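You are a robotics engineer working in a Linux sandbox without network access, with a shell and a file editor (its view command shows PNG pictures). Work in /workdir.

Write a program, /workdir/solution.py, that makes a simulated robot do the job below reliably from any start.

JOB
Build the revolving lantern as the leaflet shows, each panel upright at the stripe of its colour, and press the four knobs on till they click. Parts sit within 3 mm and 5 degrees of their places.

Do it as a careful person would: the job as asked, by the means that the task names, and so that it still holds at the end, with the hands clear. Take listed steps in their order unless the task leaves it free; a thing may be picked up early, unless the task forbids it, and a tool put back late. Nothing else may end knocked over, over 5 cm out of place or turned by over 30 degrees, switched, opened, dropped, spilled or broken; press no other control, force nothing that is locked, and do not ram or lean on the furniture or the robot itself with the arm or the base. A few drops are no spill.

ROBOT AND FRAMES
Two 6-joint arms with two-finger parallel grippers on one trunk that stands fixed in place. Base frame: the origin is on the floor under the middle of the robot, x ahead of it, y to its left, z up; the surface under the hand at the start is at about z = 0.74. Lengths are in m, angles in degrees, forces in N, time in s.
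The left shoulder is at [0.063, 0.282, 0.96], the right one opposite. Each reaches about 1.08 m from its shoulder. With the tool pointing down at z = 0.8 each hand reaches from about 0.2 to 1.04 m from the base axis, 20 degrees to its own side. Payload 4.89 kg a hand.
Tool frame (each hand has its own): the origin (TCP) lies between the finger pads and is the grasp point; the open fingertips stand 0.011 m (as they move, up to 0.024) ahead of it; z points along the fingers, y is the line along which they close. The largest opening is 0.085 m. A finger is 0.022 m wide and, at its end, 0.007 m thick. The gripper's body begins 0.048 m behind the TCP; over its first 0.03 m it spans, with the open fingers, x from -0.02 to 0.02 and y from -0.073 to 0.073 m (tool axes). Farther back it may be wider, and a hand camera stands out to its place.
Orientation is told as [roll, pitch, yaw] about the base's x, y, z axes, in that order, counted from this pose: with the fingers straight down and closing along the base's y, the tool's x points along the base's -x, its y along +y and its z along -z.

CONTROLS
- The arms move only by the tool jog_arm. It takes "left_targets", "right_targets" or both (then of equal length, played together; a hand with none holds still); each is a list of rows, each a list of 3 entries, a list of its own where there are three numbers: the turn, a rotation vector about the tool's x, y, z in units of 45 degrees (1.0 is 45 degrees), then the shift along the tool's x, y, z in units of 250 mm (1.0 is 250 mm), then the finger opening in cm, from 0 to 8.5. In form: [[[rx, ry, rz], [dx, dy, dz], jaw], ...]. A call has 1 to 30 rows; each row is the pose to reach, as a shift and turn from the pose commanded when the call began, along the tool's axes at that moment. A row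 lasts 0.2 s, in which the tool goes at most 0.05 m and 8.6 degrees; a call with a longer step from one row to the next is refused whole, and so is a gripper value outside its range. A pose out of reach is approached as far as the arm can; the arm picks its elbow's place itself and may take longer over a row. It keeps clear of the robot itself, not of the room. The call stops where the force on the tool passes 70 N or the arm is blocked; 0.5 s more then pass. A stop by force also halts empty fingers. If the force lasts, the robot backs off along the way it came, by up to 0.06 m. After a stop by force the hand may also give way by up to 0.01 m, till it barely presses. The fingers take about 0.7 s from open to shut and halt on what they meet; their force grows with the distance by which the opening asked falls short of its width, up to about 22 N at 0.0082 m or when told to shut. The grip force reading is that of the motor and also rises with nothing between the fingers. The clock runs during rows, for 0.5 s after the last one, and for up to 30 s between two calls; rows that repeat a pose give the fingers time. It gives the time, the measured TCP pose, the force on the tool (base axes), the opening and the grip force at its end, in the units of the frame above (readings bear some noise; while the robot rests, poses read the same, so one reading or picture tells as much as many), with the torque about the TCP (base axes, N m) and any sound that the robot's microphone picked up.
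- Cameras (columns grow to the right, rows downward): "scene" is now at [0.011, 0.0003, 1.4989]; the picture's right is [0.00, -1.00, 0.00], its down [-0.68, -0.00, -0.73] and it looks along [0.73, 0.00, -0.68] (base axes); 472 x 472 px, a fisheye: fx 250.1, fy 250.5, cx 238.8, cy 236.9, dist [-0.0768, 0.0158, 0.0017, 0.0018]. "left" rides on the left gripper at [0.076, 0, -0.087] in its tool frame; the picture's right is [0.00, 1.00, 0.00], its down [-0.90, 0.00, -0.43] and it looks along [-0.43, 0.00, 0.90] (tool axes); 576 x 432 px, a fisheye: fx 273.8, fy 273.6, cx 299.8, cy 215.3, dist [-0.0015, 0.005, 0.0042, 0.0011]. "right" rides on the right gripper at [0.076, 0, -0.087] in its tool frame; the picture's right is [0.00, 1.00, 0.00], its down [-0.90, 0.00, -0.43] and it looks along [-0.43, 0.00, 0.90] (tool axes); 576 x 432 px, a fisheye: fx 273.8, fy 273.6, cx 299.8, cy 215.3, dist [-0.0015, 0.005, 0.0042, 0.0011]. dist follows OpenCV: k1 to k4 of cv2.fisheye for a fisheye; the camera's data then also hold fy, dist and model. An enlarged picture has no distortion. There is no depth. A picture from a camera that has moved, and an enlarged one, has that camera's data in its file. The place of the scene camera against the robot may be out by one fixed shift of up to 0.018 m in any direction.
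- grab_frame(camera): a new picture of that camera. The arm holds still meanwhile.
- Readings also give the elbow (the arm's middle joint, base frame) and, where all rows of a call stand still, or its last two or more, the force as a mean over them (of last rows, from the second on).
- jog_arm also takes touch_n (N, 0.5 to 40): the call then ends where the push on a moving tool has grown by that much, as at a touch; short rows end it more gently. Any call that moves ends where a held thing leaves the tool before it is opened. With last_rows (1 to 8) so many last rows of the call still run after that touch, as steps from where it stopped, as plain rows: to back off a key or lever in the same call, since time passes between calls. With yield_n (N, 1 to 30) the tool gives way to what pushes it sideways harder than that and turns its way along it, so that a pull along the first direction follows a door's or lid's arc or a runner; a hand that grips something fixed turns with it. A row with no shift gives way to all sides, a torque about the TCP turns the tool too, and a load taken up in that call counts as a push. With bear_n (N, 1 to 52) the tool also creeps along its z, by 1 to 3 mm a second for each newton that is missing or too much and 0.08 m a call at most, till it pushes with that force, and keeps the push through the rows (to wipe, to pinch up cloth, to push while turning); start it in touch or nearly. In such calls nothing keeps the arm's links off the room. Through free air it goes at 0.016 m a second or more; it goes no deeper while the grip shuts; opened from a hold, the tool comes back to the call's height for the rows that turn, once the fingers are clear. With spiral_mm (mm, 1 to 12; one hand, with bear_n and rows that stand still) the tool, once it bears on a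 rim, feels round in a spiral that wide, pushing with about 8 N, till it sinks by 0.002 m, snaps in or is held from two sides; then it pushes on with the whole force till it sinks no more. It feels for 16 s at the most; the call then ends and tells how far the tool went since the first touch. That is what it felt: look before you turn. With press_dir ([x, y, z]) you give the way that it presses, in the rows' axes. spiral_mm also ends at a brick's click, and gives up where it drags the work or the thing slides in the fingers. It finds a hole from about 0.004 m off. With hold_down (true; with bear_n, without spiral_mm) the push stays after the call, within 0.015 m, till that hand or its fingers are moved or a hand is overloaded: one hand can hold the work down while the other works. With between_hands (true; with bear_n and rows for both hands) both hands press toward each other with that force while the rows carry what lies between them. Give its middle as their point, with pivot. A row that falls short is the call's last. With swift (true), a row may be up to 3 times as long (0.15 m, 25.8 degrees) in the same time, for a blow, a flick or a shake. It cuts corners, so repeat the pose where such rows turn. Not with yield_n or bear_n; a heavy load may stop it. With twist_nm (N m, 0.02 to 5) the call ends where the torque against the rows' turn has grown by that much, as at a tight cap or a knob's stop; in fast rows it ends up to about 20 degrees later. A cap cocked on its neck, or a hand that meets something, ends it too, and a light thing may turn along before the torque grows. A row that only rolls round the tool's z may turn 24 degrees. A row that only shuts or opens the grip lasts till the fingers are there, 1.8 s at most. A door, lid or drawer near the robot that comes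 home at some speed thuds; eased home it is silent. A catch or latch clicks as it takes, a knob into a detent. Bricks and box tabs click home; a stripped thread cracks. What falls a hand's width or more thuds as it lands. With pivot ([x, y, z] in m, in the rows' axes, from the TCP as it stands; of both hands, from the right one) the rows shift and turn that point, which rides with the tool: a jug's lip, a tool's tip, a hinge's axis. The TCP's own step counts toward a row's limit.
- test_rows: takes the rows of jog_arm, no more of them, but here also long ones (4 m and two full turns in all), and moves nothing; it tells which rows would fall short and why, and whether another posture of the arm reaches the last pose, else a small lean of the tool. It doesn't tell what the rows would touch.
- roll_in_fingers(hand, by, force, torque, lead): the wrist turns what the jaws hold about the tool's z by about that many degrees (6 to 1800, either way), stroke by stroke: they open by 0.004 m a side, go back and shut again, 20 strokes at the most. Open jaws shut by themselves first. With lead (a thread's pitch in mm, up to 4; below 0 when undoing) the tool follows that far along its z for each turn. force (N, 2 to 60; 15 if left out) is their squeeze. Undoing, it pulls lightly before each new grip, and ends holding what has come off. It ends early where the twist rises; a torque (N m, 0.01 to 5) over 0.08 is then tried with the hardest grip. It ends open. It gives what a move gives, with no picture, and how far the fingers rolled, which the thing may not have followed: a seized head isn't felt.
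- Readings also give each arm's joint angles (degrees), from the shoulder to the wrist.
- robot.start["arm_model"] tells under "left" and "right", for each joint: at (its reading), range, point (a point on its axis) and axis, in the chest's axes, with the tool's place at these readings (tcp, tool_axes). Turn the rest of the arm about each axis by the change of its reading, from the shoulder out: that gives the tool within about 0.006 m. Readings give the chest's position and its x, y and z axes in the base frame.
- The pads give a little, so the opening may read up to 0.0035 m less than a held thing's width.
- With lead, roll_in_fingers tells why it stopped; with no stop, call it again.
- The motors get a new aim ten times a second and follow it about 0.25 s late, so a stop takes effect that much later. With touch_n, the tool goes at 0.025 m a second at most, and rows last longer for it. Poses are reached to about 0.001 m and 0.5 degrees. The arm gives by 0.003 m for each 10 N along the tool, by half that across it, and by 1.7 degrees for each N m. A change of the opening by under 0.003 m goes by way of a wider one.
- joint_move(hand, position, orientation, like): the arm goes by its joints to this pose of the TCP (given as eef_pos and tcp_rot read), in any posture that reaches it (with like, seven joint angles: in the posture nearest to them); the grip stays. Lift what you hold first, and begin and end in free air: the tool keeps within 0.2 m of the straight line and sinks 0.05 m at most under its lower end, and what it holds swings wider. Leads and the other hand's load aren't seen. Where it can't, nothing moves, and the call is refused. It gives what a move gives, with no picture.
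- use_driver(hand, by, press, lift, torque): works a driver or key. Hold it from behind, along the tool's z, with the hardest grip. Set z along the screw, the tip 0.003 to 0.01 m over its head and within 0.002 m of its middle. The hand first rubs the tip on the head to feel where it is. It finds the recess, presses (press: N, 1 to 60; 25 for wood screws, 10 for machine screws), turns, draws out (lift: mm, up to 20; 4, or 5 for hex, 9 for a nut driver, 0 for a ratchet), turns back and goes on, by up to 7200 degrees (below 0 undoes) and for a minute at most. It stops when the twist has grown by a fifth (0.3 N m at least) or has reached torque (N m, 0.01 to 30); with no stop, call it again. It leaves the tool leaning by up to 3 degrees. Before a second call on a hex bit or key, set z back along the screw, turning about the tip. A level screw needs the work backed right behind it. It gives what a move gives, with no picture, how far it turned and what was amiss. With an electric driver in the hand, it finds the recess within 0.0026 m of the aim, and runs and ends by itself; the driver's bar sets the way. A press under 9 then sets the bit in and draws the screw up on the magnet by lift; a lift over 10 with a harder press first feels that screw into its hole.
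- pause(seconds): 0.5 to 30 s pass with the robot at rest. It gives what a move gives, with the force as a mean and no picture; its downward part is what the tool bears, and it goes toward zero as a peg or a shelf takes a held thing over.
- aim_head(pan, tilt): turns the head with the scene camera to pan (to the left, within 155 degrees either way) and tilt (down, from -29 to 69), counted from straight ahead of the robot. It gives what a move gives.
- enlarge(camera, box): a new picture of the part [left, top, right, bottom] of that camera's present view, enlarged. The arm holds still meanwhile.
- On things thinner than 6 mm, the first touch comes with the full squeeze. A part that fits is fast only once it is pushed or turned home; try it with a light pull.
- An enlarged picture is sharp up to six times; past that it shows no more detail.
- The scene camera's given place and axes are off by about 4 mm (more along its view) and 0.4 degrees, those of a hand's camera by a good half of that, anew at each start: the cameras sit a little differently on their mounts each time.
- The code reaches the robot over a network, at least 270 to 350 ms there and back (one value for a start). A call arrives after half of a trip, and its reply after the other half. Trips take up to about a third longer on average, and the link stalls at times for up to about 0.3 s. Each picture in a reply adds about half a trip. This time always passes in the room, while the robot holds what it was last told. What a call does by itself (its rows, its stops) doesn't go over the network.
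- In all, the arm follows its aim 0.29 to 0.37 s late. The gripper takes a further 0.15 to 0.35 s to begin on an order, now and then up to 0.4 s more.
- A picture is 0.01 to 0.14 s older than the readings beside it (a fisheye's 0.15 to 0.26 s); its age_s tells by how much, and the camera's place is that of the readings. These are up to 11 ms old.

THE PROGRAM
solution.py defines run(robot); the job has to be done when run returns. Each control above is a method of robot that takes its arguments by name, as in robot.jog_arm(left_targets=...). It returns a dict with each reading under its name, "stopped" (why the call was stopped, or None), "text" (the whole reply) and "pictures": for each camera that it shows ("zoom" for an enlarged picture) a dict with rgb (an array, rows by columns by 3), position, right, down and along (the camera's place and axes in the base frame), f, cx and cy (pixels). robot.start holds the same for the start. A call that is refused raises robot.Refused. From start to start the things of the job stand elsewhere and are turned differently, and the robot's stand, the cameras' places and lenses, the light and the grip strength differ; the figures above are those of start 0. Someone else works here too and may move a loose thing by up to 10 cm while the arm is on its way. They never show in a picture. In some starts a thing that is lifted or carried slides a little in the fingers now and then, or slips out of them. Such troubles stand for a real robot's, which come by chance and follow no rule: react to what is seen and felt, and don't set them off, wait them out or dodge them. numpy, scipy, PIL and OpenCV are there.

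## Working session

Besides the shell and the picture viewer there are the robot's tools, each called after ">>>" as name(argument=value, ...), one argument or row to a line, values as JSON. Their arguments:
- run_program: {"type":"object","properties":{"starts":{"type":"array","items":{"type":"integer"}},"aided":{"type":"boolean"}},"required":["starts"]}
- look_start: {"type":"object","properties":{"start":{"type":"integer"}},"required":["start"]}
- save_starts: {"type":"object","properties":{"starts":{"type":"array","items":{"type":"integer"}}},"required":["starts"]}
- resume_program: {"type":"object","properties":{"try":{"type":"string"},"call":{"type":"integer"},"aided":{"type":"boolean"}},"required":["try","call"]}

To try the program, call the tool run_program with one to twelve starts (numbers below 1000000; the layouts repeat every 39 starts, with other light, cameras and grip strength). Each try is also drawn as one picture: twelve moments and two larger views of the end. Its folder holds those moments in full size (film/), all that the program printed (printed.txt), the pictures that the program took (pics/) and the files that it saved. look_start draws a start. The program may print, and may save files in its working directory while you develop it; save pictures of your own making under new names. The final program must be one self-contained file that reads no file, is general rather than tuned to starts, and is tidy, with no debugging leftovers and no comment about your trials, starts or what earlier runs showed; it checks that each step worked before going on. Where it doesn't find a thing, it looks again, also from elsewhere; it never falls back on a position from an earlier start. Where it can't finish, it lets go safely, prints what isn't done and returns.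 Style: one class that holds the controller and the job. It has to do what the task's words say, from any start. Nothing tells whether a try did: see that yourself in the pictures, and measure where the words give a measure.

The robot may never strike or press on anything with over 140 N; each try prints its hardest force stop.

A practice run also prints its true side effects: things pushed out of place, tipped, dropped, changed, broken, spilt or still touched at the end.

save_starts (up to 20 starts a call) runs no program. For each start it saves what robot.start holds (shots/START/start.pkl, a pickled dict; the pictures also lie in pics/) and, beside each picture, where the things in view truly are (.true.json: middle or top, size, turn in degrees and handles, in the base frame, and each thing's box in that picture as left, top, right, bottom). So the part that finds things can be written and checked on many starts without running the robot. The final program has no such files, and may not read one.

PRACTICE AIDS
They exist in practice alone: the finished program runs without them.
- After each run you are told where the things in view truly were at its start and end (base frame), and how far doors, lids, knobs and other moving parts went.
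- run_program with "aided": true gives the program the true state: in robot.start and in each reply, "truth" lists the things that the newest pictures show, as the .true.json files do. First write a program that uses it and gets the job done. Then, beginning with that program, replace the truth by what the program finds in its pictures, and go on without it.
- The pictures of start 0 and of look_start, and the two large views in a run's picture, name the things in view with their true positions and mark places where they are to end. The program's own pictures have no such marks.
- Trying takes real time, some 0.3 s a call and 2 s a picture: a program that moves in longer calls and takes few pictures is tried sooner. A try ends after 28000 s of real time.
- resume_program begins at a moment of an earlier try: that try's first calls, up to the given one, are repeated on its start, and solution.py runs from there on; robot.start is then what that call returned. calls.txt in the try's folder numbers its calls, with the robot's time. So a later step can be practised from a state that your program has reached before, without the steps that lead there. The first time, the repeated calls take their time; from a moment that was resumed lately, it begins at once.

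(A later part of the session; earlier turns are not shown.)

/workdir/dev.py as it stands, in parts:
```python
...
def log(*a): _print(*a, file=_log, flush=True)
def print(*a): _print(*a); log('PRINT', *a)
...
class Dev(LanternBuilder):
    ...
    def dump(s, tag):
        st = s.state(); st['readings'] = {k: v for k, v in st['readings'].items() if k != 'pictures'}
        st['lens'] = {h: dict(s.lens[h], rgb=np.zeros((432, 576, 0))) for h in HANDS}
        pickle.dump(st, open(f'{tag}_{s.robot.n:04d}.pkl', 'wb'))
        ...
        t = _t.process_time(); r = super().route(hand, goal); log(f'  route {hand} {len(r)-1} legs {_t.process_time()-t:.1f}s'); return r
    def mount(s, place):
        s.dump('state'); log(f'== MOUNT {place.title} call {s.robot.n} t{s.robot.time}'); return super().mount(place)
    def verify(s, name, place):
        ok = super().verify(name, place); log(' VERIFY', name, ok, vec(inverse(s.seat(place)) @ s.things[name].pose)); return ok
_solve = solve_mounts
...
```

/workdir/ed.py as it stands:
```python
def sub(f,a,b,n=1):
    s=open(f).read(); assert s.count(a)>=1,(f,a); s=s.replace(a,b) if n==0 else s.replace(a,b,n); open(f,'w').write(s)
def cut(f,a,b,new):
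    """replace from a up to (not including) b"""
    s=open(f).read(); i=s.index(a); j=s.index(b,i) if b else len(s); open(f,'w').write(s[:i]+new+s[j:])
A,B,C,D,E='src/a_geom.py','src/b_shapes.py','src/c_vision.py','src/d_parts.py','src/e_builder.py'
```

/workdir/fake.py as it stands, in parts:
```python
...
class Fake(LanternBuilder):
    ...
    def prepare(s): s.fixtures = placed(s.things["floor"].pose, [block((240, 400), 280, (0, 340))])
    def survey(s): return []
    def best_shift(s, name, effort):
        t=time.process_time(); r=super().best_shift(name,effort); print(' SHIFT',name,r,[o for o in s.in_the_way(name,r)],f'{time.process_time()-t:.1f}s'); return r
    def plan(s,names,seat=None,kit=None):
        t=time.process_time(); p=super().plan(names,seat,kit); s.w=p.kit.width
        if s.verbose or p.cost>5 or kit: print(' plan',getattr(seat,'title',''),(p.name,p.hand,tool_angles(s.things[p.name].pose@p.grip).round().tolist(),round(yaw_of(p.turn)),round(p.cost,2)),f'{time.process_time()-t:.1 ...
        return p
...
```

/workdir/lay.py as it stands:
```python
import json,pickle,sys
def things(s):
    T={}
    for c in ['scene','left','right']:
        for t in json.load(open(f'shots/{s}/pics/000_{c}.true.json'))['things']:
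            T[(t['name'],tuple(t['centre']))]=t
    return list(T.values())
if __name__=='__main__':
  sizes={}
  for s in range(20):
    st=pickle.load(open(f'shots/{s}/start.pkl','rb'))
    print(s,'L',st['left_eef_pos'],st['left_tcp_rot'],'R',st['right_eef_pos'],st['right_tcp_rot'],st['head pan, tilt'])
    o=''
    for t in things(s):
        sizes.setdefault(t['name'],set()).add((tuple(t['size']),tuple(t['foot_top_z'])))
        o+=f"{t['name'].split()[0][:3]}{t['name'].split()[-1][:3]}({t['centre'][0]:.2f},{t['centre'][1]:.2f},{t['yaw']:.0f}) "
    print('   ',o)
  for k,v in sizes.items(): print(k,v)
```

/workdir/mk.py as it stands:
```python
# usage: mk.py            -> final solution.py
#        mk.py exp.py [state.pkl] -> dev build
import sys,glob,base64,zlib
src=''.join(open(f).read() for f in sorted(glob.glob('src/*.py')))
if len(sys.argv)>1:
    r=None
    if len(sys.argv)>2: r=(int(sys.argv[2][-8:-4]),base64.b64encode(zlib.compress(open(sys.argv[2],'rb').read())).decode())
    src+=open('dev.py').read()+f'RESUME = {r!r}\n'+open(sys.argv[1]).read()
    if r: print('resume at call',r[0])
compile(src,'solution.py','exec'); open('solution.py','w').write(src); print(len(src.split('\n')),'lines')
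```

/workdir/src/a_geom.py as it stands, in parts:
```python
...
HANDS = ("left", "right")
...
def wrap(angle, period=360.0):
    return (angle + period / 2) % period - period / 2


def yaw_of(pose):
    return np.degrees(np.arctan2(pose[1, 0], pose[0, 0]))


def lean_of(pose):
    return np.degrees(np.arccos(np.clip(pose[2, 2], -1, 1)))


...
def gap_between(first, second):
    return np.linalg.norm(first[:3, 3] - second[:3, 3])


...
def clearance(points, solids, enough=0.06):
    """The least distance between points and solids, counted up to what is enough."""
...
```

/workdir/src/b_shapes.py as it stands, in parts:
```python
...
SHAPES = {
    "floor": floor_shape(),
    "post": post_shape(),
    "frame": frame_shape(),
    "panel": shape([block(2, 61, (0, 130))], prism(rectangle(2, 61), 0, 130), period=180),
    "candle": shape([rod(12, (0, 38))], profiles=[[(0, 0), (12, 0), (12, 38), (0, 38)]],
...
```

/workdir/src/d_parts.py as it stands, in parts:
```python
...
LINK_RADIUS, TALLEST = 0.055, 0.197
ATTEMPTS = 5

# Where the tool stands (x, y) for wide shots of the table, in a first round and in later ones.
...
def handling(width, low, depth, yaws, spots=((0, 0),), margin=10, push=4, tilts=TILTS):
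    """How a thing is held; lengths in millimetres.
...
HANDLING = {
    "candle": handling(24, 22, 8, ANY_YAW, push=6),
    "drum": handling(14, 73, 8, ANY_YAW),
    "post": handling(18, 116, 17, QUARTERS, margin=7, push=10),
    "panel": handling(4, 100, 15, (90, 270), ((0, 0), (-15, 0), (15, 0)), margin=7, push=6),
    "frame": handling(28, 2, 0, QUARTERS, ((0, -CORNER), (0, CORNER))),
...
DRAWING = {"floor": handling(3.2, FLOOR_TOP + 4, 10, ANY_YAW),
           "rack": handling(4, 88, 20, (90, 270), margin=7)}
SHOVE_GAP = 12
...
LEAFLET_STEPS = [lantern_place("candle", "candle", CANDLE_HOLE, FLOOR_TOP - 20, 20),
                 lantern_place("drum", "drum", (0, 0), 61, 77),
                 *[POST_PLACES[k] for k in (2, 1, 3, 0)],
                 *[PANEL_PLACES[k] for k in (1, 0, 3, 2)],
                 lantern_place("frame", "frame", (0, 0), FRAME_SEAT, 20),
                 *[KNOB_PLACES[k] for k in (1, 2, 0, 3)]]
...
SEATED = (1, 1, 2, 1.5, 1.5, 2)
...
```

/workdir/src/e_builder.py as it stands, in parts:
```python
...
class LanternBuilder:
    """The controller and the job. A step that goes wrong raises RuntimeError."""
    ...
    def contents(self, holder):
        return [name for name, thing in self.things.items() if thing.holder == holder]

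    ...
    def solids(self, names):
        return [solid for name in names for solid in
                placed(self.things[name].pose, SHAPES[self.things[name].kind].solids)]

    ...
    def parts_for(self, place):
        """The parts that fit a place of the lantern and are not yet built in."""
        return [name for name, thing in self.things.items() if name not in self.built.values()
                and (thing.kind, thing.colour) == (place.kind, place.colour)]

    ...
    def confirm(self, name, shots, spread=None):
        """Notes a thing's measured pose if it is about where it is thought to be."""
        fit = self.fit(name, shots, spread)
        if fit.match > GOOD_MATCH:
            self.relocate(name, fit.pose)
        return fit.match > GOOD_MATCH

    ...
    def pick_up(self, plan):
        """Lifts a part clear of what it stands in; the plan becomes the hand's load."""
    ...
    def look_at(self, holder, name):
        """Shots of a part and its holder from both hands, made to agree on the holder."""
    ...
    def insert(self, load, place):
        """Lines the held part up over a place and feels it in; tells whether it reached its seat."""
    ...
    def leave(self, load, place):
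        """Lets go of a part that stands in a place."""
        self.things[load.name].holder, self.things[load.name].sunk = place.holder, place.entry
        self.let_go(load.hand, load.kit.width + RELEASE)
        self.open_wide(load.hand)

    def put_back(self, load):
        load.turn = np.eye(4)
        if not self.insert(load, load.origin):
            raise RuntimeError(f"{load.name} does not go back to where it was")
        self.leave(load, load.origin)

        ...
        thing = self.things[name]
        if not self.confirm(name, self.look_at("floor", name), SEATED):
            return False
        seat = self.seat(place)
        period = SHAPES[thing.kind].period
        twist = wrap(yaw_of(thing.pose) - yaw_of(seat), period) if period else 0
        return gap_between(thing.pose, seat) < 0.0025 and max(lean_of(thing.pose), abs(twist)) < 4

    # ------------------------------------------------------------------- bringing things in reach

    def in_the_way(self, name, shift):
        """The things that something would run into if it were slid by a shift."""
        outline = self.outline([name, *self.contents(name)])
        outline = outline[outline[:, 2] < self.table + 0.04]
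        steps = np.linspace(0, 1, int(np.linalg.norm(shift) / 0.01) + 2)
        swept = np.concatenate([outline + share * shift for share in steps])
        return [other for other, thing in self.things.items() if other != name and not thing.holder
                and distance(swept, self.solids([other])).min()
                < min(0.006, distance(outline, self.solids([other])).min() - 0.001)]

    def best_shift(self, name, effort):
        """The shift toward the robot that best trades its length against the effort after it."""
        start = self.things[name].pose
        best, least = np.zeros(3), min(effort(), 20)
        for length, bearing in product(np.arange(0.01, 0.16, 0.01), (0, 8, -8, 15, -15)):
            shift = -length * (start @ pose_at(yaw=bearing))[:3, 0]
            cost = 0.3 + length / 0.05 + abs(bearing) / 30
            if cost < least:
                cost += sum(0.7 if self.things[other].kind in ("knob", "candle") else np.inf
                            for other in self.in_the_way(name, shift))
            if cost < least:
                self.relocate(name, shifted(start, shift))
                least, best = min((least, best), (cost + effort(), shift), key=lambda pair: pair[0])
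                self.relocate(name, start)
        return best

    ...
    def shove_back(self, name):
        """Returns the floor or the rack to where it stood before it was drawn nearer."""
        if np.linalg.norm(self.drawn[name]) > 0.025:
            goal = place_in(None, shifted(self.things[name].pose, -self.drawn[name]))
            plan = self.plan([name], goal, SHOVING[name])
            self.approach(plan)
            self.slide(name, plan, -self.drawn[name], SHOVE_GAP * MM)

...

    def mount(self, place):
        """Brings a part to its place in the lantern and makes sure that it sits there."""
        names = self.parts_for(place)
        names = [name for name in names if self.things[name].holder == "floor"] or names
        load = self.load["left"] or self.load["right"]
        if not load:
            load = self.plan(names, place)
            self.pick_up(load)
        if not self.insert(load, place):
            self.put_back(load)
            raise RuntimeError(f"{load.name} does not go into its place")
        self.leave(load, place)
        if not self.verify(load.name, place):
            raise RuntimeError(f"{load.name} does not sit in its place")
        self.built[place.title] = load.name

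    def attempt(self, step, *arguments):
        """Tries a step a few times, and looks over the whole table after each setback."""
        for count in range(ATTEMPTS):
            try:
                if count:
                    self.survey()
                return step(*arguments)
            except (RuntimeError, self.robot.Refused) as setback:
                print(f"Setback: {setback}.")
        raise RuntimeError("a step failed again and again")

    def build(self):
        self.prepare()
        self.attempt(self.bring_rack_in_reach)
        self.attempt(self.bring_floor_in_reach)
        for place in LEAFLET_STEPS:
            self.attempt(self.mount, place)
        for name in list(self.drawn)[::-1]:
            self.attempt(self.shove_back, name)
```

```bash
cd /workdir && python - <<'E'
from ed import *
sub(D,'"rack": handling(4, 88, 20, (90, 270), margin=7)','"rack": HANDLING["panel"]')
E
(timeout 570 python fake.py q 2 4 6 9 > f1.txt &  timeout 570 python fake.py q 10 15 18 19 > f2.txt; wait); cat f1.txt f2.txt | sed 's/np.float64//' | cut -c1-150
```

```text
== start 2 {'floor': (0.875, -0.12, 0), 'post block': (0.717, -0.319, -4), 'rack': (0.928, 0.097, -11), 'frame': (0.756, -0.593, 3), 'drum': (0.911, 0
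 SHIFT rack [-0.0884  0.0169 -0.    ] [] 3.9s
 plan  ('panel 0', 'left', [-101.0, -0.0, 3.0], 0, (1.69)) 1.0s
 SHIFT floor [-0.1485  0.0211 -0.    ] [] 7.3s
 plan  ('floor', 'right', [-40.0, -30.0, -0.0], 0, (2.8)) 2.0s
 plan green panel ('panel 3', 'left', [-102.0, -18.0, 4.0], 0, (6.4)) 1.1s
 plan  ('floor', 'right', [-0.0, -18.0, 0.0], 0, (0.69)) 0.1s
 plan  ('rack', 'left', [-11.0, -18.0, 0.0], 0, (0.68)) 0.1s
 calls 353 rows 2548 pics 113 61s
== start 4 {'floor': (0.825, 0.045, 0), 'post block': (0.778, -0.227, 2), 'rack': (0.871, 0.223, 0), 'frame': (0.953, -0.219, 61), 'drum': (0.691, 0.2
 SHIFT rack [-0.02 -0.   -0.  ] [] 1.8s
 plan  ('panel 0', 'left', [-90.0, 0.0, 0.0], 0, (1.67)) 0.7s
 SHIFT floor [-0.04 -0.   -0.  ] [] 7.1s
 plan  ('floor', 'left', [-20.0, -30.0, 0.0], 0, (2.71)) 3.1s
 plan  ('floor', 'left', [0.0, -18.0, 0.0], 0, (0.69)) 0.1s
 calls 331 rows 2105 pics 111 59s
== start 6 {'floor': (0.825, 0.043, 0), 'post block': (0.757, -0.274, 6), 'rack': (0.907, 0.242, 1), 'frame': (0.934, -0.216, -54), 'drum': (0.716, 0.
 SHIFT rack [-0.05   -0.0009 -0.    ] [] 3.5s
 plan  ('panel 0', 'left', [-89.0, 0.0, 0.0], 0, (1.68)) 0.7s
 SHIFT floor [-0.04 -0.   -0.  ] [] 8.5s
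 plan  ('floor', 'left', [-20.0, -30.0, 0.0], 0, (2.71)) 2.9s
 plan  ('floor', 'left', [0.0, -18.0, 0.0], 0, (0.69)) 0.1s
 plan  ('rack', 'left', [1.0, -18.0, -0.0], 0, (0.68)) 0.1s
 calls 346 rows 2250 pics 113 59s
== start 9 {'floor': (0.825, -0.0, 0), 'post block': (0.732, -0.286, 17), 'rack': (0.94, 0.217, -11), 'frame': (0.922, -0.319, 58), 'drum': (0.714, 0.
 SHIFT rack [-0.0785  0.0153 -0.    ] [] 3.1s
 plan  ('panel 0', 'left', [79.0, 0.0, 0.0], 0, (1.66)) 0.7s
 SHIFT floor [-0.07 -0.   -0.  ] [] 11.7s
 plan  ('floor', 'left', [-20.0, -30.0, 0.0], 0, (2.71)) 3.1s
 plan green panel ('panel 3', 'left', [-101.0, -10.0, 0.0], 0, (6.09)) 0.4s
 plan  ('floor', 'right', [0.0, -18.0, 0.0], 0, (0.7)) 0.1s
 plan  ('rack', 'left', [-11.0, -18.0, 0.0], 0, (0.68)) 0.1s
 calls 350 rows 2392 pics 113 66s
== start 10 {'floor': (0.825, -0.02, 0), 'post block': (0.772, -0.323, -1), 'rack': (0.86, 0.179, -11), 'frame': (0.935, -0.286, 43), 'drum': (0.912, 
 SHIFT rack [-0.0393  0.0076 -0.    ] [] 2.5s
 plan  ('panel 0', 'left', [79.0, 0.0, 0.0], 0, (1.68)) 0.9s
 SHIFT floor [-0.08 -0.   -0.  ] [] 11.4s
 plan  ('floor', 'right', [20.0, -30.0, 0.0], 0, (2.71)) 3.3s
 plan  ('floor', 'right', [0.0, -18.0, 0.0], 0, (0.69)) 0.1s
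 plan  ('rack', 'left', [-11.0, -18.0, 0.0], 0, (0.68)) 0.1s
 calls 343 rows 2324 pics 113 65s
== start 15 {'floor': (0.824, -0.071, 0), 'post block': (0.761, -0.306, 3), 'rack': (0.914, 0.118, -4), 'frame': (0.934, -0.272, -9), 'drum': (1.058, 
 SHIFT rack [-0.0499  0.0032 -0.    ] [] 2.9s
 plan  ('panel 0', 'left', [-94.0, 0.0, 3.0], 0, (1.66)) 1.2s
 SHIFT floor [-0.1     0.0001 -0.    ] [] 13.9s
 plan  ('floor', 'right', [20.0, -30.0, -0.0], 0, (2.71)) 4.0s
 plan green panel ('panel 3', 'left', [-94.0, -10.0, 4.0], 0, (5.58)) 0.9s
Setback: no hand can bring knob 3 to where it belongs.
Setback: no hand can bring knob 3 to where it belongs.
Setback: no hand can bring knob 3 to where it belongs.
Setback: no hand can bring knob 3 to where it belongs.
Setback: no hand can bring knob 3 to where it belongs.
Traceback (most recent call last):
  File "/workdir/fake.py", line 48, in <module>
    try: b.build()
         ~~~~~~~^^
  File "<string>", line 1483, in build
  File "<string>", line 1476, in attempt
RuntimeError: a step failed again and again

 calls 306 rows 2087 pics 102 93s
== start 18 {'floor': (0.825, 0.037, 0), 'post block': (0.702, -0.247, 11), 'rack': (0.891, 0.238, 6), 'frame': (0.924, -0.295, -30), 'drum': (0.98, 0
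 SHIFT rack [-0.0298 -0.0031 -0.    ] [] 2.9s
 plan  ('panel 0', 'left', [-84.0, 0.0, 0.0], 0, (1.65)) 1.2s
 SHIFT floor [-0.06 -0.   -0.  ] [] 9.9s
 plan  ('floor', 'left', [-20.0, -30.0, 0.0], 0, (2.71)) 3.9s
 plan  ('floor', 'left', [0.0, -18.0, 0.0], 0, (0.69)) 0.1s
 plan  ('rack', 'left', [6.0, -18.0, -0.0], 0, (0.68)) 0.1s
 calls 344 rows 2215 pics 113 61s
== start 19 {'floor': (0.826, -0.021, 0), 'post block': (0.67, -0.259, 2), 'rack': (0.907, 0.171, -8), 'frame': (0.91, -0.339, -26), 'drum': (1.043, 0
 SHIFT rack [-0.0495  0.0069 -0.    ] ['knob 3'] 3.5s
 plan  ('panel 0', 'left', [82.0, -0.0, -4.0], 0, (1.69)) 0.8s
 SHIFT floor [-0.08    0.0001 -0.    ] [] 12.7s
 plan  ('floor', 'left', [-20.0, -30.0, 0.0], 0, (2.71)) 3.3s
 plan green panel ('panel 3', 'left', [-99.0, -10.0, 4.0], 0, (5.03)) 0.8s
 plan  ('floor', 'right', [-0.0, -18.0, 0.0], 0, (0.69)) 0.1s
 plan  ('rack', 'left', [-8.0, -18.0, 0.0], 0, (0.68)) 0.1s
 calls 365 rows 2483 pics 118 69s
```

```bash
cd /workdir && python - <<'E'
from ed import *
cut(E,'    def in_the_way','    def best_shift','''    def in_the_way(self, name, shift):
        """The things that something would run into or hem in if it were slid by a shift."""
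        outline = self.outline([name, *self.contents(name)])
        outline = outline[outline[:, 2] < self.table + 0.04]
        steps = np.linspace(0, 1, int(np.linalg.norm(shift) / 0.01) + 2)
        swept = np.concatenate([outline + share * shift for share in steps])
        return [other for other, thing in self.things.items() if other != name and not thing.holder
                and clearance(swept, self.solids([other])) + 0.001
                < clearance(outline, self.solids([other]), 0.036 if thing.kind in SMALL else 0.007)]

''')
sub(E,'0.7 if self.things[other].kind in ("knob", "candle") else','0.7 if self.things[other].kind in SMALL else')
sub(D,'ATTEMPTS = 5\n','SMALL = ("knob", "candle")\nATTEMPTS = 5\n')
cut(E,'    def verify(','    # ------------------------------------------------------------------- bringing','''    def sits(self, name, place, shots):
        """Whether the shots show a part in its place."""
        thing, seat = self.things[name], self.seat(place)
        if not self.confirm(name, shots, SEATED):
            return False
        period = SHAPES[thing.kind].period
        twist = wrap(yaw_of(thing.pose) - yaw_of(seat), period) if period else 0
        return gap_between(thing.pose, seat) < 0.0025 and max(lean_of(thing.pose), abs(twist)) < 4

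''')
cut(E,'    def mount(','ZZZ' and None,'''    def mount(self, place):
        """Brings a part to its place in the lantern and makes sure that it sits there."""
        names = self.parts_for(place)
        names = [name for name in names if self.things[name].holder == "floor"] or names
        load = self.load["left"] or self.load["right"]
        if not load:
            load = self.plan(names, place)
            self.pick_up(load)
        if not self.insert(load, place):
            self.put_back(load)
            raise RuntimeError(f"{load.name} does not go into its place")
        self.leave(load, place)
        if not self.sits(load.name, place, self.look_at("floor", load.name)):
            raise RuntimeError(f"{load.name} does not sit in its place")
        self.built[place.title] = load.name

    def attempt(self, step, *arguments):
        """Tries a step a few times, and looks over the whole table after each setback."""
        for count in range(ATTEMPTS):
            try:
                if count:
                    self.survey()
                return step(*arguments)
            except (RuntimeError, self.robot.Refused) as setback:
                print(f"Setback: {setback}.")
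        raise RuntimeError("a step failed again and again")

    def build(self):
        self.prepare()
        self.attempt(self.bring_rack_in_reach)
        self.attempt(self.bring_floor_in_reach)
        for place in LEAFLET_STEPS:
            self.attempt(self.mount, place)

    def tidy_up(self):
        """Sets down what is held, returns what was drawn nearer and takes the hands away."""
        steps = [(self.put_back, load) for load in self.load.values() if load]
        steps += [(self.shove_back, name) for name in list(self.drawn)[::-1]]
        for step in steps + [(self.park, hand) for hand in HANDS]:
            try:
                self.attempt(*step)
            except RuntimeError:
                print(f"Not done: {step[0].__name__.replace('_', ' ')}.")

    def do_job(self):
        try:
            self.build()
        except RuntimeError as trouble:
            print(f"Giving up: {trouble}.")
        self.tidy_up()
        missing = [place.title for place in LEAFLET_STEPS if place.title not in self.built]
        print(f"Not built in: {', '.join(missing)}." if missing else "The lantern is built.")


def run(robot):
    LanternBuilder(robot).do_job()
''')
sub('dev.py','''    def verify(s, name, place):
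        ok = super().verify(name, place);''','''    def sits(s, name, place, shots):
        ok = super().sits(name, place, shots);''')
sub('dev.py','''    def mount(s, place):''','''    def shove_back(s, name):
        s.dump('state'); log(f'== SHOVE {name} call {s.robot.n} t{s.robot.time}'); return super().shove_back(name)
    def draw_nearer(s, name, *a):
        s.dump('state'); log(f'== DRAW {name} call {s.robot.n} t{s.robot.time}'); return super().draw_nearer(name, *a)
    def mount(s, place):''')
sub('fake.py','b.build()','b.do_job()')
E
echo 'def experiment(b): b.do_job()' > xall.py; timeout 300 python fake.py q 15 | cut -c1-150; python mk.py xall.py
```

```text
== start 15 {'floor': (0.824, -0.071, 0), 'post block': (0.761, -0.306, 3), 'rack': (0.914, 0.118, -4), 'frame': (0.934, -0.272, -9), 'drum': (1.058, 
 SHIFT rack [-0.0599  0.0038 -0.    ] ['knob 3'] 3.6s
 plan  ('panel 0', 'left', [-94.0, 0.0, 3.0], 0, np.float64(1.66)) 1.2s
 SHIFT floor [-0.1     0.0001 -0.    ] [] 14.5s
 plan  ('floor', 'right', [20.0, -30.0, -0.0], 0, np.float64(2.71)) 3.0s
 plan green panel ('panel 3', 'left', [-94.0, -10.0, 4.0], 0, np.float64(5.28)) 1.0s
 plan  ('floor', 'right', [-0.0, -18.0, 0.0], 0, np.float64(0.69)) 0.1s
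 plan  ('rack', 'left', [-4.0, -18.0, 0.0], 0, np.float64(0.68)) 0.1s
The lantern is built.
 calls 375 rows 2546 pics 118 78s
1588 lines
```

>>> run_program(
  starts=[0,2,15,19],
)

```text
start 0: the program ran to its end; ended at 1964 s after 790 calls; force stops 0; side effects: none; picture: runs/021_start0/film.png
truly, at the start (base frame, m): stub candle middle [0.705, -0.151, 0.759], turned 117.0 degrees; picture drum middle [1.027, 0.469, 0.784], turned 104.0 degrees; grooved post middle [0.799, -0.258, 0.836], turned -105.0 degrees; grooved post middle [0.785, -0.308, 0.836], turned -105.0 degrees; grooved post middle [0.771, -0.358, 0.836], turned -105.0 degrees; grooved post middle [0.757, -0.408, 0.836], turned -105.0 degrees; red blossom panel middle [0.808, 0.167, 0.813], turned -90.0 degrees; yellow butterfly panel middle [0.724, 0.166, 0.813], turned -90.0 degrees; green lotus panel middle [0.85, 0.167, 0.813], turned -90.0 degrees; blue moon panel middle [0.766, 0.167, 0.813], turned -90.0 degrees; top frame middle [0.969, -0.231, 0.744], turned -84.0 degrees; corner knob middle [0.632, 0.235, 0.752], turned 111.0 degrees; corner knob middle [0.683, 0.429, 0.752], turned -81.0 degrees; corner knob middle [0.914, 0.31, 0.752], turned 56.0 degrees; corner knob middle [0.712, 0.293, 0.752], turned 76.0 degrees; post block middle [0.778, -0.333, 0.755], turned -105.0 degrees
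truly, at the end (base frame, m): stub candle middle [0.798, -0.043, 0.769], turned -4.0 degrees; picture drum middle [0.799, -0.02, 0.846], turned 62.0 degrees; grooved post middle [0.865, 0.044, 0.835], turned 179.0 degrees; grooved post middle [0.735, 0.046, 0.835], turned -91.0 degrees; grooved post middle [0.732, -0.084, 0.835], turned -1.0 degrees; grooved post middle [0.862, -0.087, 0.835], turned 89.0 degrees; red blossom panel middle [0.734, -0.019, 0.835], turned -91.0 degrees; yellow butterfly panel middle [0.797, -0.085, 0.835], turned -2.0 degrees; green lotus panel middle [0.863, -0.02, 0.835], turned -91.0 degrees; blue moon panel middle [0.799, 0.044, 0.835], turned -1.0 degrees; top frame middle [0.799, -0.02, 0.906], turned -1.0 degrees; corner knob middle [0.732, -0.084, 0.923], turned 88.0 degrees; corner knob middle [0.735, 0.046, 0.923], turned -123.0 degrees; corner knob middle [0.865, 0.044, 0.923], turned 34.0 degrees; corner knob middle [0.862, -0.087, 0.923], turned 33.0 degrees
Setback: no hand can bring candle to where it belongs.
Setback: no hand can bring candle to where it belongs.
Setback: panel 0 does not sit in its place.
Setback: the floor did not slide as far as it should.
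Setback: the floor did not slide as far as it should.
Setback: the floor did not slide as far as it should.
Setback: the floor did not slide as far as it should.
Setback: the floor did not slide as far as it should.
Not done: shove back.
The lantern is built.

start 2: the program ran to its end; ended at 2035 s after 860 calls; force stops 0; side effects: none; picture: runs/021_start2/film.png
truly, at the start (base frame, m): stub candle middle [0.814, -0.276, 0.759], turned -75.0 degrees; picture drum middle [0.913, 0.378, 0.784], turned 153.0 degrees; grooved post middle [0.722, -0.24, 0.836], turned -94.0 degrees; grooved post middle [0.718, -0.292, 0.836], turned -94.0 degrees; grooved post middle [0.715, -0.344, 0.836], turned -94.0 degrees; grooved post middle [0.711, -0.396, 0.836], turned -94.0 degrees; red blossom panel middle [0.944, 0.095, 0.813], turned -101.0 degrees; yellow butterfly panel middle [0.862, 0.11, 0.813], turned -101.0 degrees; green lotus panel middle [0.986, 0.087, 0.813], turned -101.0 degrees; blue moon panel middle [0.903, 0.103, 0.813], turned -101.0 degrees; top frame middle [0.756, -0.593, 0.744], turned -177.0 degrees; corner knob middle [0.741, 0.201, 0.752], turned 96.0 degrees; corner knob middle [0.829, 0.395, 0.752], turned -4.0 degrees; corner knob middle [0.866, 0.225, 0.752], turned -93.0 degrees; corner knob middle [0.81, 0.298, 0.752], turned 173.0 degrees; post block middle [0.717, -0.318, 0.755], turned -94.0 degrees
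truly, at the end (base frame, m): stub candle middle [0.789, -0.121, 0.769], turned -170.0 degrees; picture drum middle [0.787, -0.098, 0.846], turned 120.0 degrees; grooved post middle [0.844, -0.026, 0.835], turned -174.0 degrees; grooved post middle [0.715, -0.041, 0.835], turned -83.0 degrees; grooved post middle [0.729, -0.17, 0.835], turned 6.0 degrees; grooved post middle [0.859, -0.156, 0.835], turned 96.0 degrees; red blossom panel middle [0.721, -0.105, 0.835], turned -84.0 degrees; yellow butterfly panel middle [0.794, -0.163, 0.835], turned -175.0 degrees; green lotus panel middle [0.851, -0.091, 0.835], turned -84.0 degrees; blue moon panel middle [0.78, -0.034, 0.835], turned -173.0 degrees; top frame middle [0.787, -0.098, 0.906], turned -174.0 degrees; corner knob middle [0.859, -0.156, 0.923], turned 64.0 degrees; corner knob middle [0.729, -0.17, 0.923], turned -38.0 degrees; corner knob middle [0.715, -0.041, 0.923], turned -166.0 degrees; corner knob middle [0.844, -0.026, 0.923], turned 157.0 degrees
Setback: panel 3 does not sit in its place.
Setback: the floor did not slide as far as it should.
Setback: the floor did not slide as far as it should.
Setback: the floor did not slide as far as it should.
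Setback: the floor did not slide as far as it should.
Setback: the floor did not slide as far as it should.
Not done: shove back.
Setback: the rack did not slide as far as it should.
The lantern is built.

start 15: the program ran to its end; ended at 1922 s after 784 calls; force stops 0; side effects: none; picture: runs/021_start15/film.png
truly, at the start (base frame, m): stub candle middle [0.646, -0.422, 0.759], turned -152.0 degrees; picture drum middle [1.062, 0.334, 0.784], turned 30.0 degrees; grooved post middle [0.758, -0.227, 0.836], turned -87.0 degrees; grooved post middle [0.761, -0.279, 0.836], turned -87.0 degrees; grooved post middle [0.763, -0.331, 0.836], turned -87.0 degrees; grooved post middle [0.766, -0.383, 0.836], turned -87.0 degrees; red blossom panel middle [0.931, 0.118, 0.813], turned -94.0 degrees; yellow butterfly panel middle [0.847, 0.124, 0.813], turned -94.0 degrees; green lotus panel middle [0.973, 0.116, 0.813], turned -94.0 degrees; blue moon panel middle [0.889, 0.121, 0.813], turned -94.0 degrees; top frame middle [0.935, -0.271, 0.744], turned 171.0 degrees; corner knob middle [0.759, 0.074, 0.752], turned -150.0 degrees; corner knob middle [0.745, 0.413, 0.752], turned -26.0 degrees; corner knob middle [0.657, 0.194, 0.752], turned 154.0 degrees; corner knob middle [0.734, 0.301, 0.752], turned 38.0 degrees; post block middle [0.762, -0.305, 0.755], turned -87.0 degrees
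truly, at the end (base frame, m): stub candle middle [0.782, -0.092, 0.769], turned 166.0 degrees; picture drum middle [0.782, -0.07, 0.846], turned -12.0 degrees; grooved post middle [0.849, -0.006, 0.835], turned 178.0 degrees; grooved post middle [0.719, -0.004, 0.835], turned -91.0 degrees; grooved post middle [0.716, -0.133, 0.835], turned -2.0 degrees; grooved post middle [0.846, -0.137, 0.835], turned 89.0 degrees; red blossom panel middle [0.717, -0.069, 0.835], turned 89.0 degrees; yellow butterfly panel middle [0.781, -0.135, 0.835], turned 178.0 degrees; green lotus panel middle [0.847, -0.071, 0.835], turned -91.0 degrees; blue moon panel middle [0.785, -0.005, 0.835], turned -1.0 degrees; top frame middle [0.784, -0.07, 0.906], turned 178.0 degrees; corner knob middle [0.846, -0.137, 0.923], turned -149.0 degrees; corner knob middle [0.719, -0.004, 0.923], turned -66.0 degrees; corner knob middle [0.716, -0.133, 0.923], turned 114.0 degrees; corner knob middle [0.849, -0.006, 0.923], turned 16.0 degrees
Setback: the floor did not slide as far as it should.
Setback: the floor did not slide as far as it should.
Setback: the floor did not slide as far as it should.
Setback: the floor did not slide as far as it should.
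Setback: the floor did not slide as far as it should.
Not done: shove back.
The lantern is built.

start 19: the program ran to its end; ended at 1971 s after 799 calls; force stops 0; side effects: none; picture: runs/021_start19/film.png
truly, at the start (base frame, m): stub candle middle [0.73, -0.442, 0.759], turned -145.0 degrees; picture drum middle [1.045, 0.359, 0.784], turned -92.0 degrees; grooved post middle [0.667, -0.18, 0.836], turned -88.0 degrees; grooved post middle [0.669, -0.232, 0.836], turned -88.0 degrees; grooved post middle [0.67, -0.284, 0.836], turned -88.0 degrees; grooved post middle [0.672, -0.336, 0.836], turned -88.0 degrees; red blossom panel middle [0.923, 0.17, 0.813], turned -98.0 degrees; yellow butterfly panel middle [0.84, 0.181, 0.813], turned -98.0 degrees; green lotus panel middle [0.965, 0.164, 0.813], turned -98.0 degrees; blue moon panel middle [0.881, 0.176, 0.813], turned -98.0 degrees; top frame middle [0.91, -0.338, 0.744], turned 64.0 degrees; corner knob middle [0.755, 0.375, 0.752], turned 68.0 degrees; corner knob middle [0.755, 0.44, 0.752], turned 22.0 degrees; corner knob middle [0.774, 0.2, 0.752], turned -132.0 degrees; corner knob middle [0.905, 0.413, 0.752], turned -111.0 degrees; post block middle [0.669, -0.258, 0.755], turned -88.0 degrees
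truly, at the end (base frame, m): picture drum middle [0.819, -0.019, 0.846], turned -132.0 degrees; grooved post middle [0.883, 0.047, 0.835], turned -179.0 degrees; grooved post middle [0.753, 0.044, 0.835], turned -89.0 degrees; grooved post middle [0.756, -0.086, 0.835], turned 1.0 degrees; grooved post middle [0.886, -0.083, 0.835], turned 91.0 degrees; red blossom panel middle [0.754, -0.021, 0.835], turned 91.0 degrees; yellow butterfly panel middle [0.821, -0.084, 0.835], turned -180.0 degrees; green lotus panel middle [0.884, -0.017, 0.835], turned -89.0 degrees; blue moon panel middle [0.818, 0.046, 0.835], turned 2.0 degrees; top frame middle [0.82, -0.018, 0.906], turned 91.0 degrees; corner knob middle [0.756, -0.086, 0.923], turned 50.0 degrees; corner knob middle [0.883, 0.047, 0.923], turned -15.0 degrees; corner knob middle [0.886, -0.083, 0.923], turned -130.0 degrees; corner knob middle [0.753, 0.044, 0.923], turned -170.0 degrees
Setback: panel 0 does not sit in its place.
Setback: the floor did not slide as far as it should.
Setback: the rack did not slide as far as it should.
Setback: the rack did not slide as far as it should.
The lantern is built.
```

View /workdir/runs/021_start0/film.png

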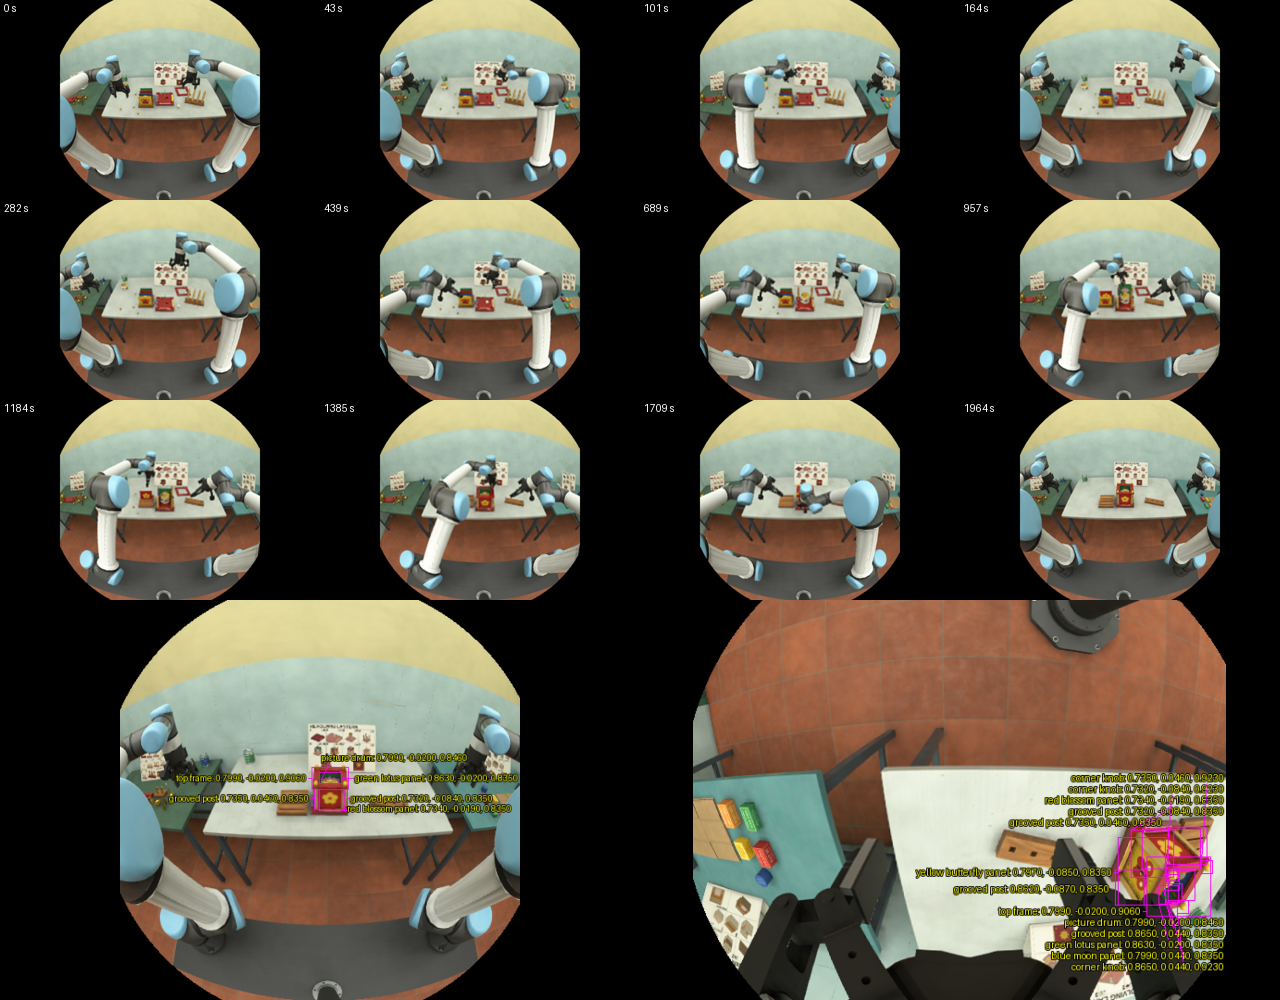

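```bash
cd /workdir; for s in 0 2 15 19; do echo "#### $s"; grep -E "^==|PRINT|VERIFY|SHIFT|SURVEY|CALIB" runs/021_start$s/log.txt | sed 's/, /,/g' | cut -c1-120 | grep -v MOUNT; done; awk '/== SHOVE/{n++} n==1' runs/021_start0/log.txt | sed 's/, /,/g' | cut -c1-200 | head -30
```

```text
#### 0
CALIB [825.14,-20.1,739.57,0.0,0.0,0.06] {'left': [0.6,-1.11,0.52,-0.31,0.02,-0.14],'right': [0.26,-1.36,0.66,-0.06,0.06
 SURVEY missing []
== DRAW rack call 66 t171.9
 SHIFT rack [0. 0. 0.] 0.2s
== DRAW floor call 66 t171.9
 SHIFT floor [-0.08  0.   -0.  ] 10.7s
PRINT Setback: no hand can bring candle to where it belongs.
 SURVEY missing []
PRINT Setback: no hand can bring candle to where it belongs.
 SURVEY missing []
 VERIFY candle True [-0.2,0.33,-0.63,-0.06,0.05,-119.74]
 VERIFY drum True [-0.19,0.66,-0.93,0.31,0.36,-40.17]
 VERIFY post 3 True [-0.49,0.4,0.17,0.1,0.25,-0.77]
 VERIFY post 0 True [0.17,-0.1,0.06,0.02,-0.11,-0.15]
 VERIFY post 2 True [-0.16,-0.09,0.24,-0.01,0.11,0.28]
 VERIFY post 1 True [-0.3,-0.12,0.01,0.05,0.02,0.0]
 VERIFY panel 1 True [-0.79,1.32,-0.24,0.02,-0.01,-0.08]
 VERIFY panel 3 True [0.09,0.61,-0.56,0.08,0.13,0.07]
 VERIFY panel 0 False [-0.38,0.07,-4.07,-0.46,0.15,-179.97]
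PRINT Setback: panel 0 does not sit in its place.
 SURVEY missing []
 VERIFY panel 0 True [-0.66,0.51,-0.51,0.03,0.11,-179.61]
 VERIFY panel 2 True [-0.85,-0.66,-0.76,-0.74,-0.13,-179.93]
 VERIFY frame True [0.13,-0.4,0.23,0.01,0.04,90.33]
 VERIFY knob 1 True [-0.44,-0.32,1.24,0.01,-1.08,-39.85]
 VERIFY knob 3 True [0.47,0.23,0.82,-0.25,-1.03,-20.2]
 VERIFY knob 2 True [0.11,-0.14,1.69,0.17,-0.64,-19.83]
 VERIFY knob 0 True [0.28,0.16,1.18,0.03,-0.95,-39.98]
== SHOVE floor call 642 t1595.6
PRINT Setback: the floor did not slide as far as it should.
 SURVEY missing []
== SHOVE floor call 674 t1673.2
PRINT Setback: the floor did not slide as far as it should.
 SURVEY missing []
== SHOVE floor call 706 t1751.7
PRINT Setback: the floor did not slide as far as it should.
 SURVEY missing []
== SHOVE floor call 738 t1831.4
PRINT Setback: the floor did not slide as far as it should.
 SURVEY missing []
== SHOVE floor call 770 t1910.9
PRINT Setback: the floor did not slide as far as it should.
PRINT Not done: shove back.
PRINT The lantern is built.
#### 2
CALIB [875.23,-119.91,740.08,0.0,0.0,-0.02] {'left': [2.23,-1.03,-4.38,-0.09,-0.15,-0.12],'right': [0.27,-0.79,-1.12,0.1
 SURVEY missing []
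== DRAW rack call 62 t160.1
 SHIFT rack [-0.0884  0.0169 -0.    ] 3.2s
== DRAW floor call 106 t279.7
 SHIFT floor [-0.1485  0.021  -0.    ] 6.3s
 VERIFY candle True [-0.02,1.05,-0.51,0.04,-0.12,-99.82]
 VERIFY drum True [-0.89,-0.03,-0.46,0.54,0.34,-39.7]
 VERIFY post 3 True [-0.21,0.3,0.51,0.08,0.18,-0.33]
 VERIFY post 0 True [0.04,-0.03,0.47,-0.05,-0.08,0.25]
 VERIFY post 2 True [-0.33,0.26,0.41,0.07,-0.01,-0.26]
 VERIFY post 1 True [0.03,-0.01,0.19,-0.0,-0.03,0.84]
 VERIFY panel 1 True [0.05,-0.58,-0.54,-0.1,0.31,179.69]
 VERIFY panel 3 False [0.58,-0.33,-3.12,0.64,1.94,1.48]
PRINT Setback: panel 3 does not sit in its place.
 SURVEY missing []
 VERIFY panel 3 True [-0.64,-0.43,-0.36,-0.13,0.08,-0.46]
 VERIFY panel 0 True [1.4,0.07,-1.41,-1.25,-0.21,-0.0]
 VERIFY panel 2 True [-0.96,-0.29,-0.51,0.31,-0.0,180.0]
 VERIFY frame True [0.51,0.4,0.6,0.07,-0.04,-0.29]
 VERIFY knob 2 True [-0.26,-0.01,0.26,-0.49,-0.88,-39.94]
 VERIFY knob 1 True [0.23,-0.09,0.21,0.61,-0.8,-20.12]
 VERIFY knob 0 True [-0.23,-0.13,0.9,-0.09,-0.69,-39.83]
 VERIFY knob 3 True [0.3,-0.04,0.46,0.41,-0.96,-80.22]
== SHOVE floor call 681 t1607.5
PRINT Setback: the floor did not slide as far as it should.
 SURVEY missing []
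== SHOVE floor call 713 t1682.1
PRINT Setback: the floor did not slide as far as it should.
 SURVEY missing []
== SHOVE floor call 745 t1757.8
PRINT Setback: the floor did not slide as far as it should.
 SURVEY missing []
== SHOVE floor call 777 t1835.6
PRINT Setback: the floor did not slide as far as it should.
 SURVEY missing []
== SHOVE floor call 809 t1911.6
PRINT Setback: the floor did not slide as far as it should.
PRINT Not done: shove back.
== SHOVE rack call 826 t1949.6
PRINT Setback: the rack did not slide as far as it should.
 SURVEY missing []
== SHOVE rack call 859 t2026.1
PRINT The lantern is built.
#### 15
CALIB [824.63,-70.43,740.52,0.0,0.0,-0.06] {'left': [1.95,-1.33,-1.71,-0.25,0.08,0.0],'right': [-2.27,3.23,4.04,-0.16,0.
 SURVEY missing []
== DRAW rack call 65 t172.6
 SHIFT rack [-0.0599  0.0039 -0.    ] 3.7s
== DRAW floor call 111 t300.4
 SHIFT floor [-0.1     0.0001 -0.    ] 13.7s
 VERIFY candle True [0.21,0.96,-0.48,0.02,-0.11,-40.0]
 VERIFY drum True [-0.35,0.51,-0.25,0.79,0.55,-39.84]
 VERIFY post 3 True [0.38,0.15,0.16,0.03,-0.08,-0.58]
 VERIFY post 0 True [0.02,-0.1,0.28,-0.02,-0.09,0.14]
 VERIFY post 2 True [0.33,0.27,0.36,0.05,-0.04,-0.34]
 VERIFY post 1 True [-0.33,-0.05,0.26,0.05,0.0,0.7]
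 VERIFY panel 1 True [1.06,-0.53,-0.59,-0.13,-0.38,-0.17]
 VERIFY panel 3 True [-0.56,0.8,-0.52,-0.14,0.42,-0.04]
 VERIFY panel 0 True [-0.52,0.32,-0.59,0.08,-0.01,0.39]
 VERIFY panel 2 True [-0.69,0.83,-0.62,0.06,0.33,-0.01]
 VERIFY frame True [0.19,0.64,0.55,0.07,0.01,-0.36]
 VERIFY knob 3 True [0.01,-0.0,0.63,0.12,-0.31,-0.09]
 VERIFY knob 1 True [-0.1,0.35,1.23,0.1,-0.35,-19.91]
 VERIFY knob 2 True [0.15,0.32,0.78,-0.37,-0.78,-39.89]
 VERIFY knob 0 True [0.57,-0.11,0.28,0.33,-0.43,-39.94]
== SHOVE floor call 618 t1505.6
PRINT Setback: the floor did not slide as far as it should.
 SURVEY missing []
== SHOVE floor call 650 t1584.9
PRINT Setback: the floor did not slide as far as it should.
 SURVEY missing []
== SHOVE floor call 682 t1665.7
PRINT Setback: the floor did not slide as far as it should.
 SURVEY missing []
== SHOVE floor call 714 t1745.8
PRINT Setback: the floor did not slide as far as it should.
 SURVEY missing []
== SHOVE floor call 746 t1825.6
PRINT Setback: the floor did not slide as far as it should.
PRINT Not done: shove back.
== SHOVE rack call 763 t1866.8
PRINT The lantern is built.
#### 19
CALIB [826.04,-20.25,738.82,0.0,0.0,-0.01] {'left': [2.09,-0.79,2.44,-0.34,-0.37,0.02],'right': [-0.26,-0.14,-1.96,-0.11
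 SURVEY missing []
== DRAW rack call 66 t174.9
 SHIFT rack [-0.0495  0.0069 -0.    ] 3.4s
== DRAW floor call 109 t297.6
 SHIFT floor [-0.08  0.   -0.  ] 12.5s
 VERIFY candle True [-0.76,0.99,-0.47,-0.12,0.1,-40.15]
 VERIFY drum True [-0.25,0.13,-0.38,0.09,-0.11,-39.97]
 VERIFY post 3 True [-0.49,-0.04,0.27,0.09,0.23,-0.93]
 VERIFY post 0 True [0.45,0.15,0.36,-0.06,-0.19,0.12]
 VERIFY post 2 True [0.33,-0.28,0.46,0.08,-1.98,-0.31]
 VERIFY post 1 True [-0.17,0.17,0.57,0.08,-0.02,0.23]
 VERIFY panel 1 True [-0.41,-1.31,-0.25,-0.23,-0.03,0.07]
 VERIFY panel 3 True [-0.65,-0.18,-0.26,0.1,-0.01,0.19]
 VERIFY panel 0 False [0.13,0.12,-4.28,0.35,0.3,-0.18]
PRINT Setback: panel 0 does not sit in its place.
 SURVEY missing []
 VERIFY panel 0 True [-0.69,0.82,-0.16,0.09,-0.1,0.17]
 VERIFY panel 2 True [0.8,0.03,-0.34,-0.22,-0.26,0.62]
 VERIFY frame True [-0.41,1.1,0.66,-0.02,-0.03,0.14]
 VERIFY knob 3 True [0.3,-0.71,0.91,-0.56,-0.83,-0.05]
 VERIFY knob 1 True [0.22,-0.05,0.5,0.21,-0.71,-40.07]
 VERIFY knob 0 True [-0.41,0.12,1.3,0.16,-0.85,-19.96]
 VERIFY knob 2 True [-0.33,0.18,0.74,-0.49,-0.75,-59.94]
== SHOVE floor call 665 t1637.3
PRINT Setback: the floor did not slide as far as it should.
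 SURVEY missing []
== SHOVE floor call 697 t1717.3
== SHOVE rack call 714 t1759.8
PRINT Setback: the rack did not slide as far as it should.
 SURVEY missing []
== SHOVE rack call 747 t1836.2
PRINT Setback: the rack did not slide as far as it should.
 SURVEY missing []
== SHOVE rack call 779 t1915.2
PRINT The lantern is built.
== SHOVE floor call 642 t1595.6
 plan ['floor'] ('floor','right',array([  0.,-18.,  0.]),array([-0.1188, 0.    , 0.0293]),0,np.float64(0.7)) 0.1s
  route left 1 legs 0.2s
   j643 t1602.6 l n12  p[0.5342,0.174,1.0712] r[0.0,-34.6,-41.8] F[0.0,0.8,-0.1] T[0.01,0.0,0.01] g0.0852  
  route right 2 legs 0.2s
   j644 t1606.4 r n13  p[0.6092,-0.0152,0.9723] r[-0.1,-17.9,-1.2] F[0.1,0.0,0.1] T[-0.01,-0.01,0.0] g0.0851  
   j645 t1609.0 r n8  p[0.6081,-0.0167,0.8417] r[-0.1,-18.0,-1.2] F[0.6,-0.1,-0.9] T[0.04,0.05,0.0] g0.0851  
  fit floor @647 m0.98 d[-0.63,-0.16,0.0,0.0,0.0,-0.01] at[ 0.7486 -0.0198  0.7396] 0.5s
   j648 t1613.1 r n1  p[0.6081,-0.0167,0.8418] r[-0.1,-18.0,-1.2] F[-0.7,-0.4,-0.5] T[0.0,0.04,0.01] g0.0604  
   j649 t1614.7 r n3  p[0.6123,-0.0165,0.8274] r[-0.1,-17.9,-1.2] F[0.4,-0.3,0.7] T[0.0,-0.01,0.01] g0.0604  
   j650 t1618.7 r n15 {'touch_n': 5} p[0.6298,-0.0167,0.7723] r[-0.1,-17.9,-1.2] F[0.6,1.0,-0.3] T[0.01,-0.01,0.02] g0.0604  
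   j651 t1620.5 r n4 {'touch_n': 3} p[0.6308,-0.0165,0.7689] r[-0.1,-18.0,-1.2] F[0.1,-0.2,0.1] T[-0.01,0.0,0.0] g0.0604  
   j652 t1623.1 r n30 {'touch_n': 14} p[0.6476,-0.0173,0.7697] r[-0.1,-17.9,-1.2] F[-0.8,0.9,0.0] T[-0.01,0.0,0.01] g0.0604  STOP stopped in row 9 (right hand): the force on the tool changed by as muc
   j653 t1624.7 r n3  p[0.6349,-0.0171,0.7694] r[-0.1,-18.0,-1.2] F[0.0,-0.3,0.4] T[0.0,-0.01,0.02] g0.0604  
   j654 t1625.9 r n1  p[0.635,-0.0172,0.7694] r[-0.1,-17.9,-1.2] F[-0.1,0.6,1.0] T[0.03,0.01,0.0] g0.0604  
   j655 t1628.7 r n9 {'touch_n': 8} p[0.6238,-0.0161,0.8018] r[-0.1,-17.9,-1.2] F[-0.4,-0.1,-0.2] T[0.02,-0.02,0.0] g0.0604  
   j656 t1630.5 r n4  p[0.6124,-0.016,0.8402] r[-0.1,-18.0,-1.2] F[0.7,0.7,0.2] T[-0.03,0.01,-0.01] g0.0604  
   j657 t1632.2 r n1  p[0.6124,-0.016,0.8401] r[-0.1,-17.9,-1.2] F[-0.7,0.1,0.1] T[0.01,0.02,-0.02] g0.0854  
  fit floor @659 m0.98 d[3.24,0.23,0.0,0.0,0.0,0.07] at[ 0.7566 -0.0203  0.7396] 0.5s
PRINT Setback: the floor did not slide as far as it should.
  route right 2 legs 0.2s
   j660 t1637.4 r n8  p[0.6117,-0.0167,0.9675] r[-0.1,-17.9,-1.2] F[0.7,0.2,0.5] T[0.01,-0.01,0.0] g0.0854  
   j661 t1643.0 r n23  p[0.4984,-0.5008,1.1166] r[0.1,-0.2,-0.1] F[-1.0,0.1,0.2] T[-0.01,-0.01,0.02] g0.0854  
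  route left 1 legs 0.2s
   j662 t1647.6 l n17  p[0.7592,0.4609,1.1402] r[0.2,-7.6,0.1] F[0.5,-0.5,-0.4] T[0.04,-0.03,-0.01] g0.0852  
  route left 1 legs 0.2s
   j665 t1654.2 l n16  p[0.7416,0.1204,1.14] r[0.2,-7.6,0.1] F[0.7,0.3,-0.3] T[0.02,0.01,0.02] g0.0852  
  route left 1 legs 0.2s
   j668 t1661.6 l n20  p[0.4989,0.4999,1.1211] r[0.3,0.1,0.1] F[-0.3,0.3,0.3] T[-0.02,0.0,0.0] g0.0852  
  route right 1 legs 0.2s
```

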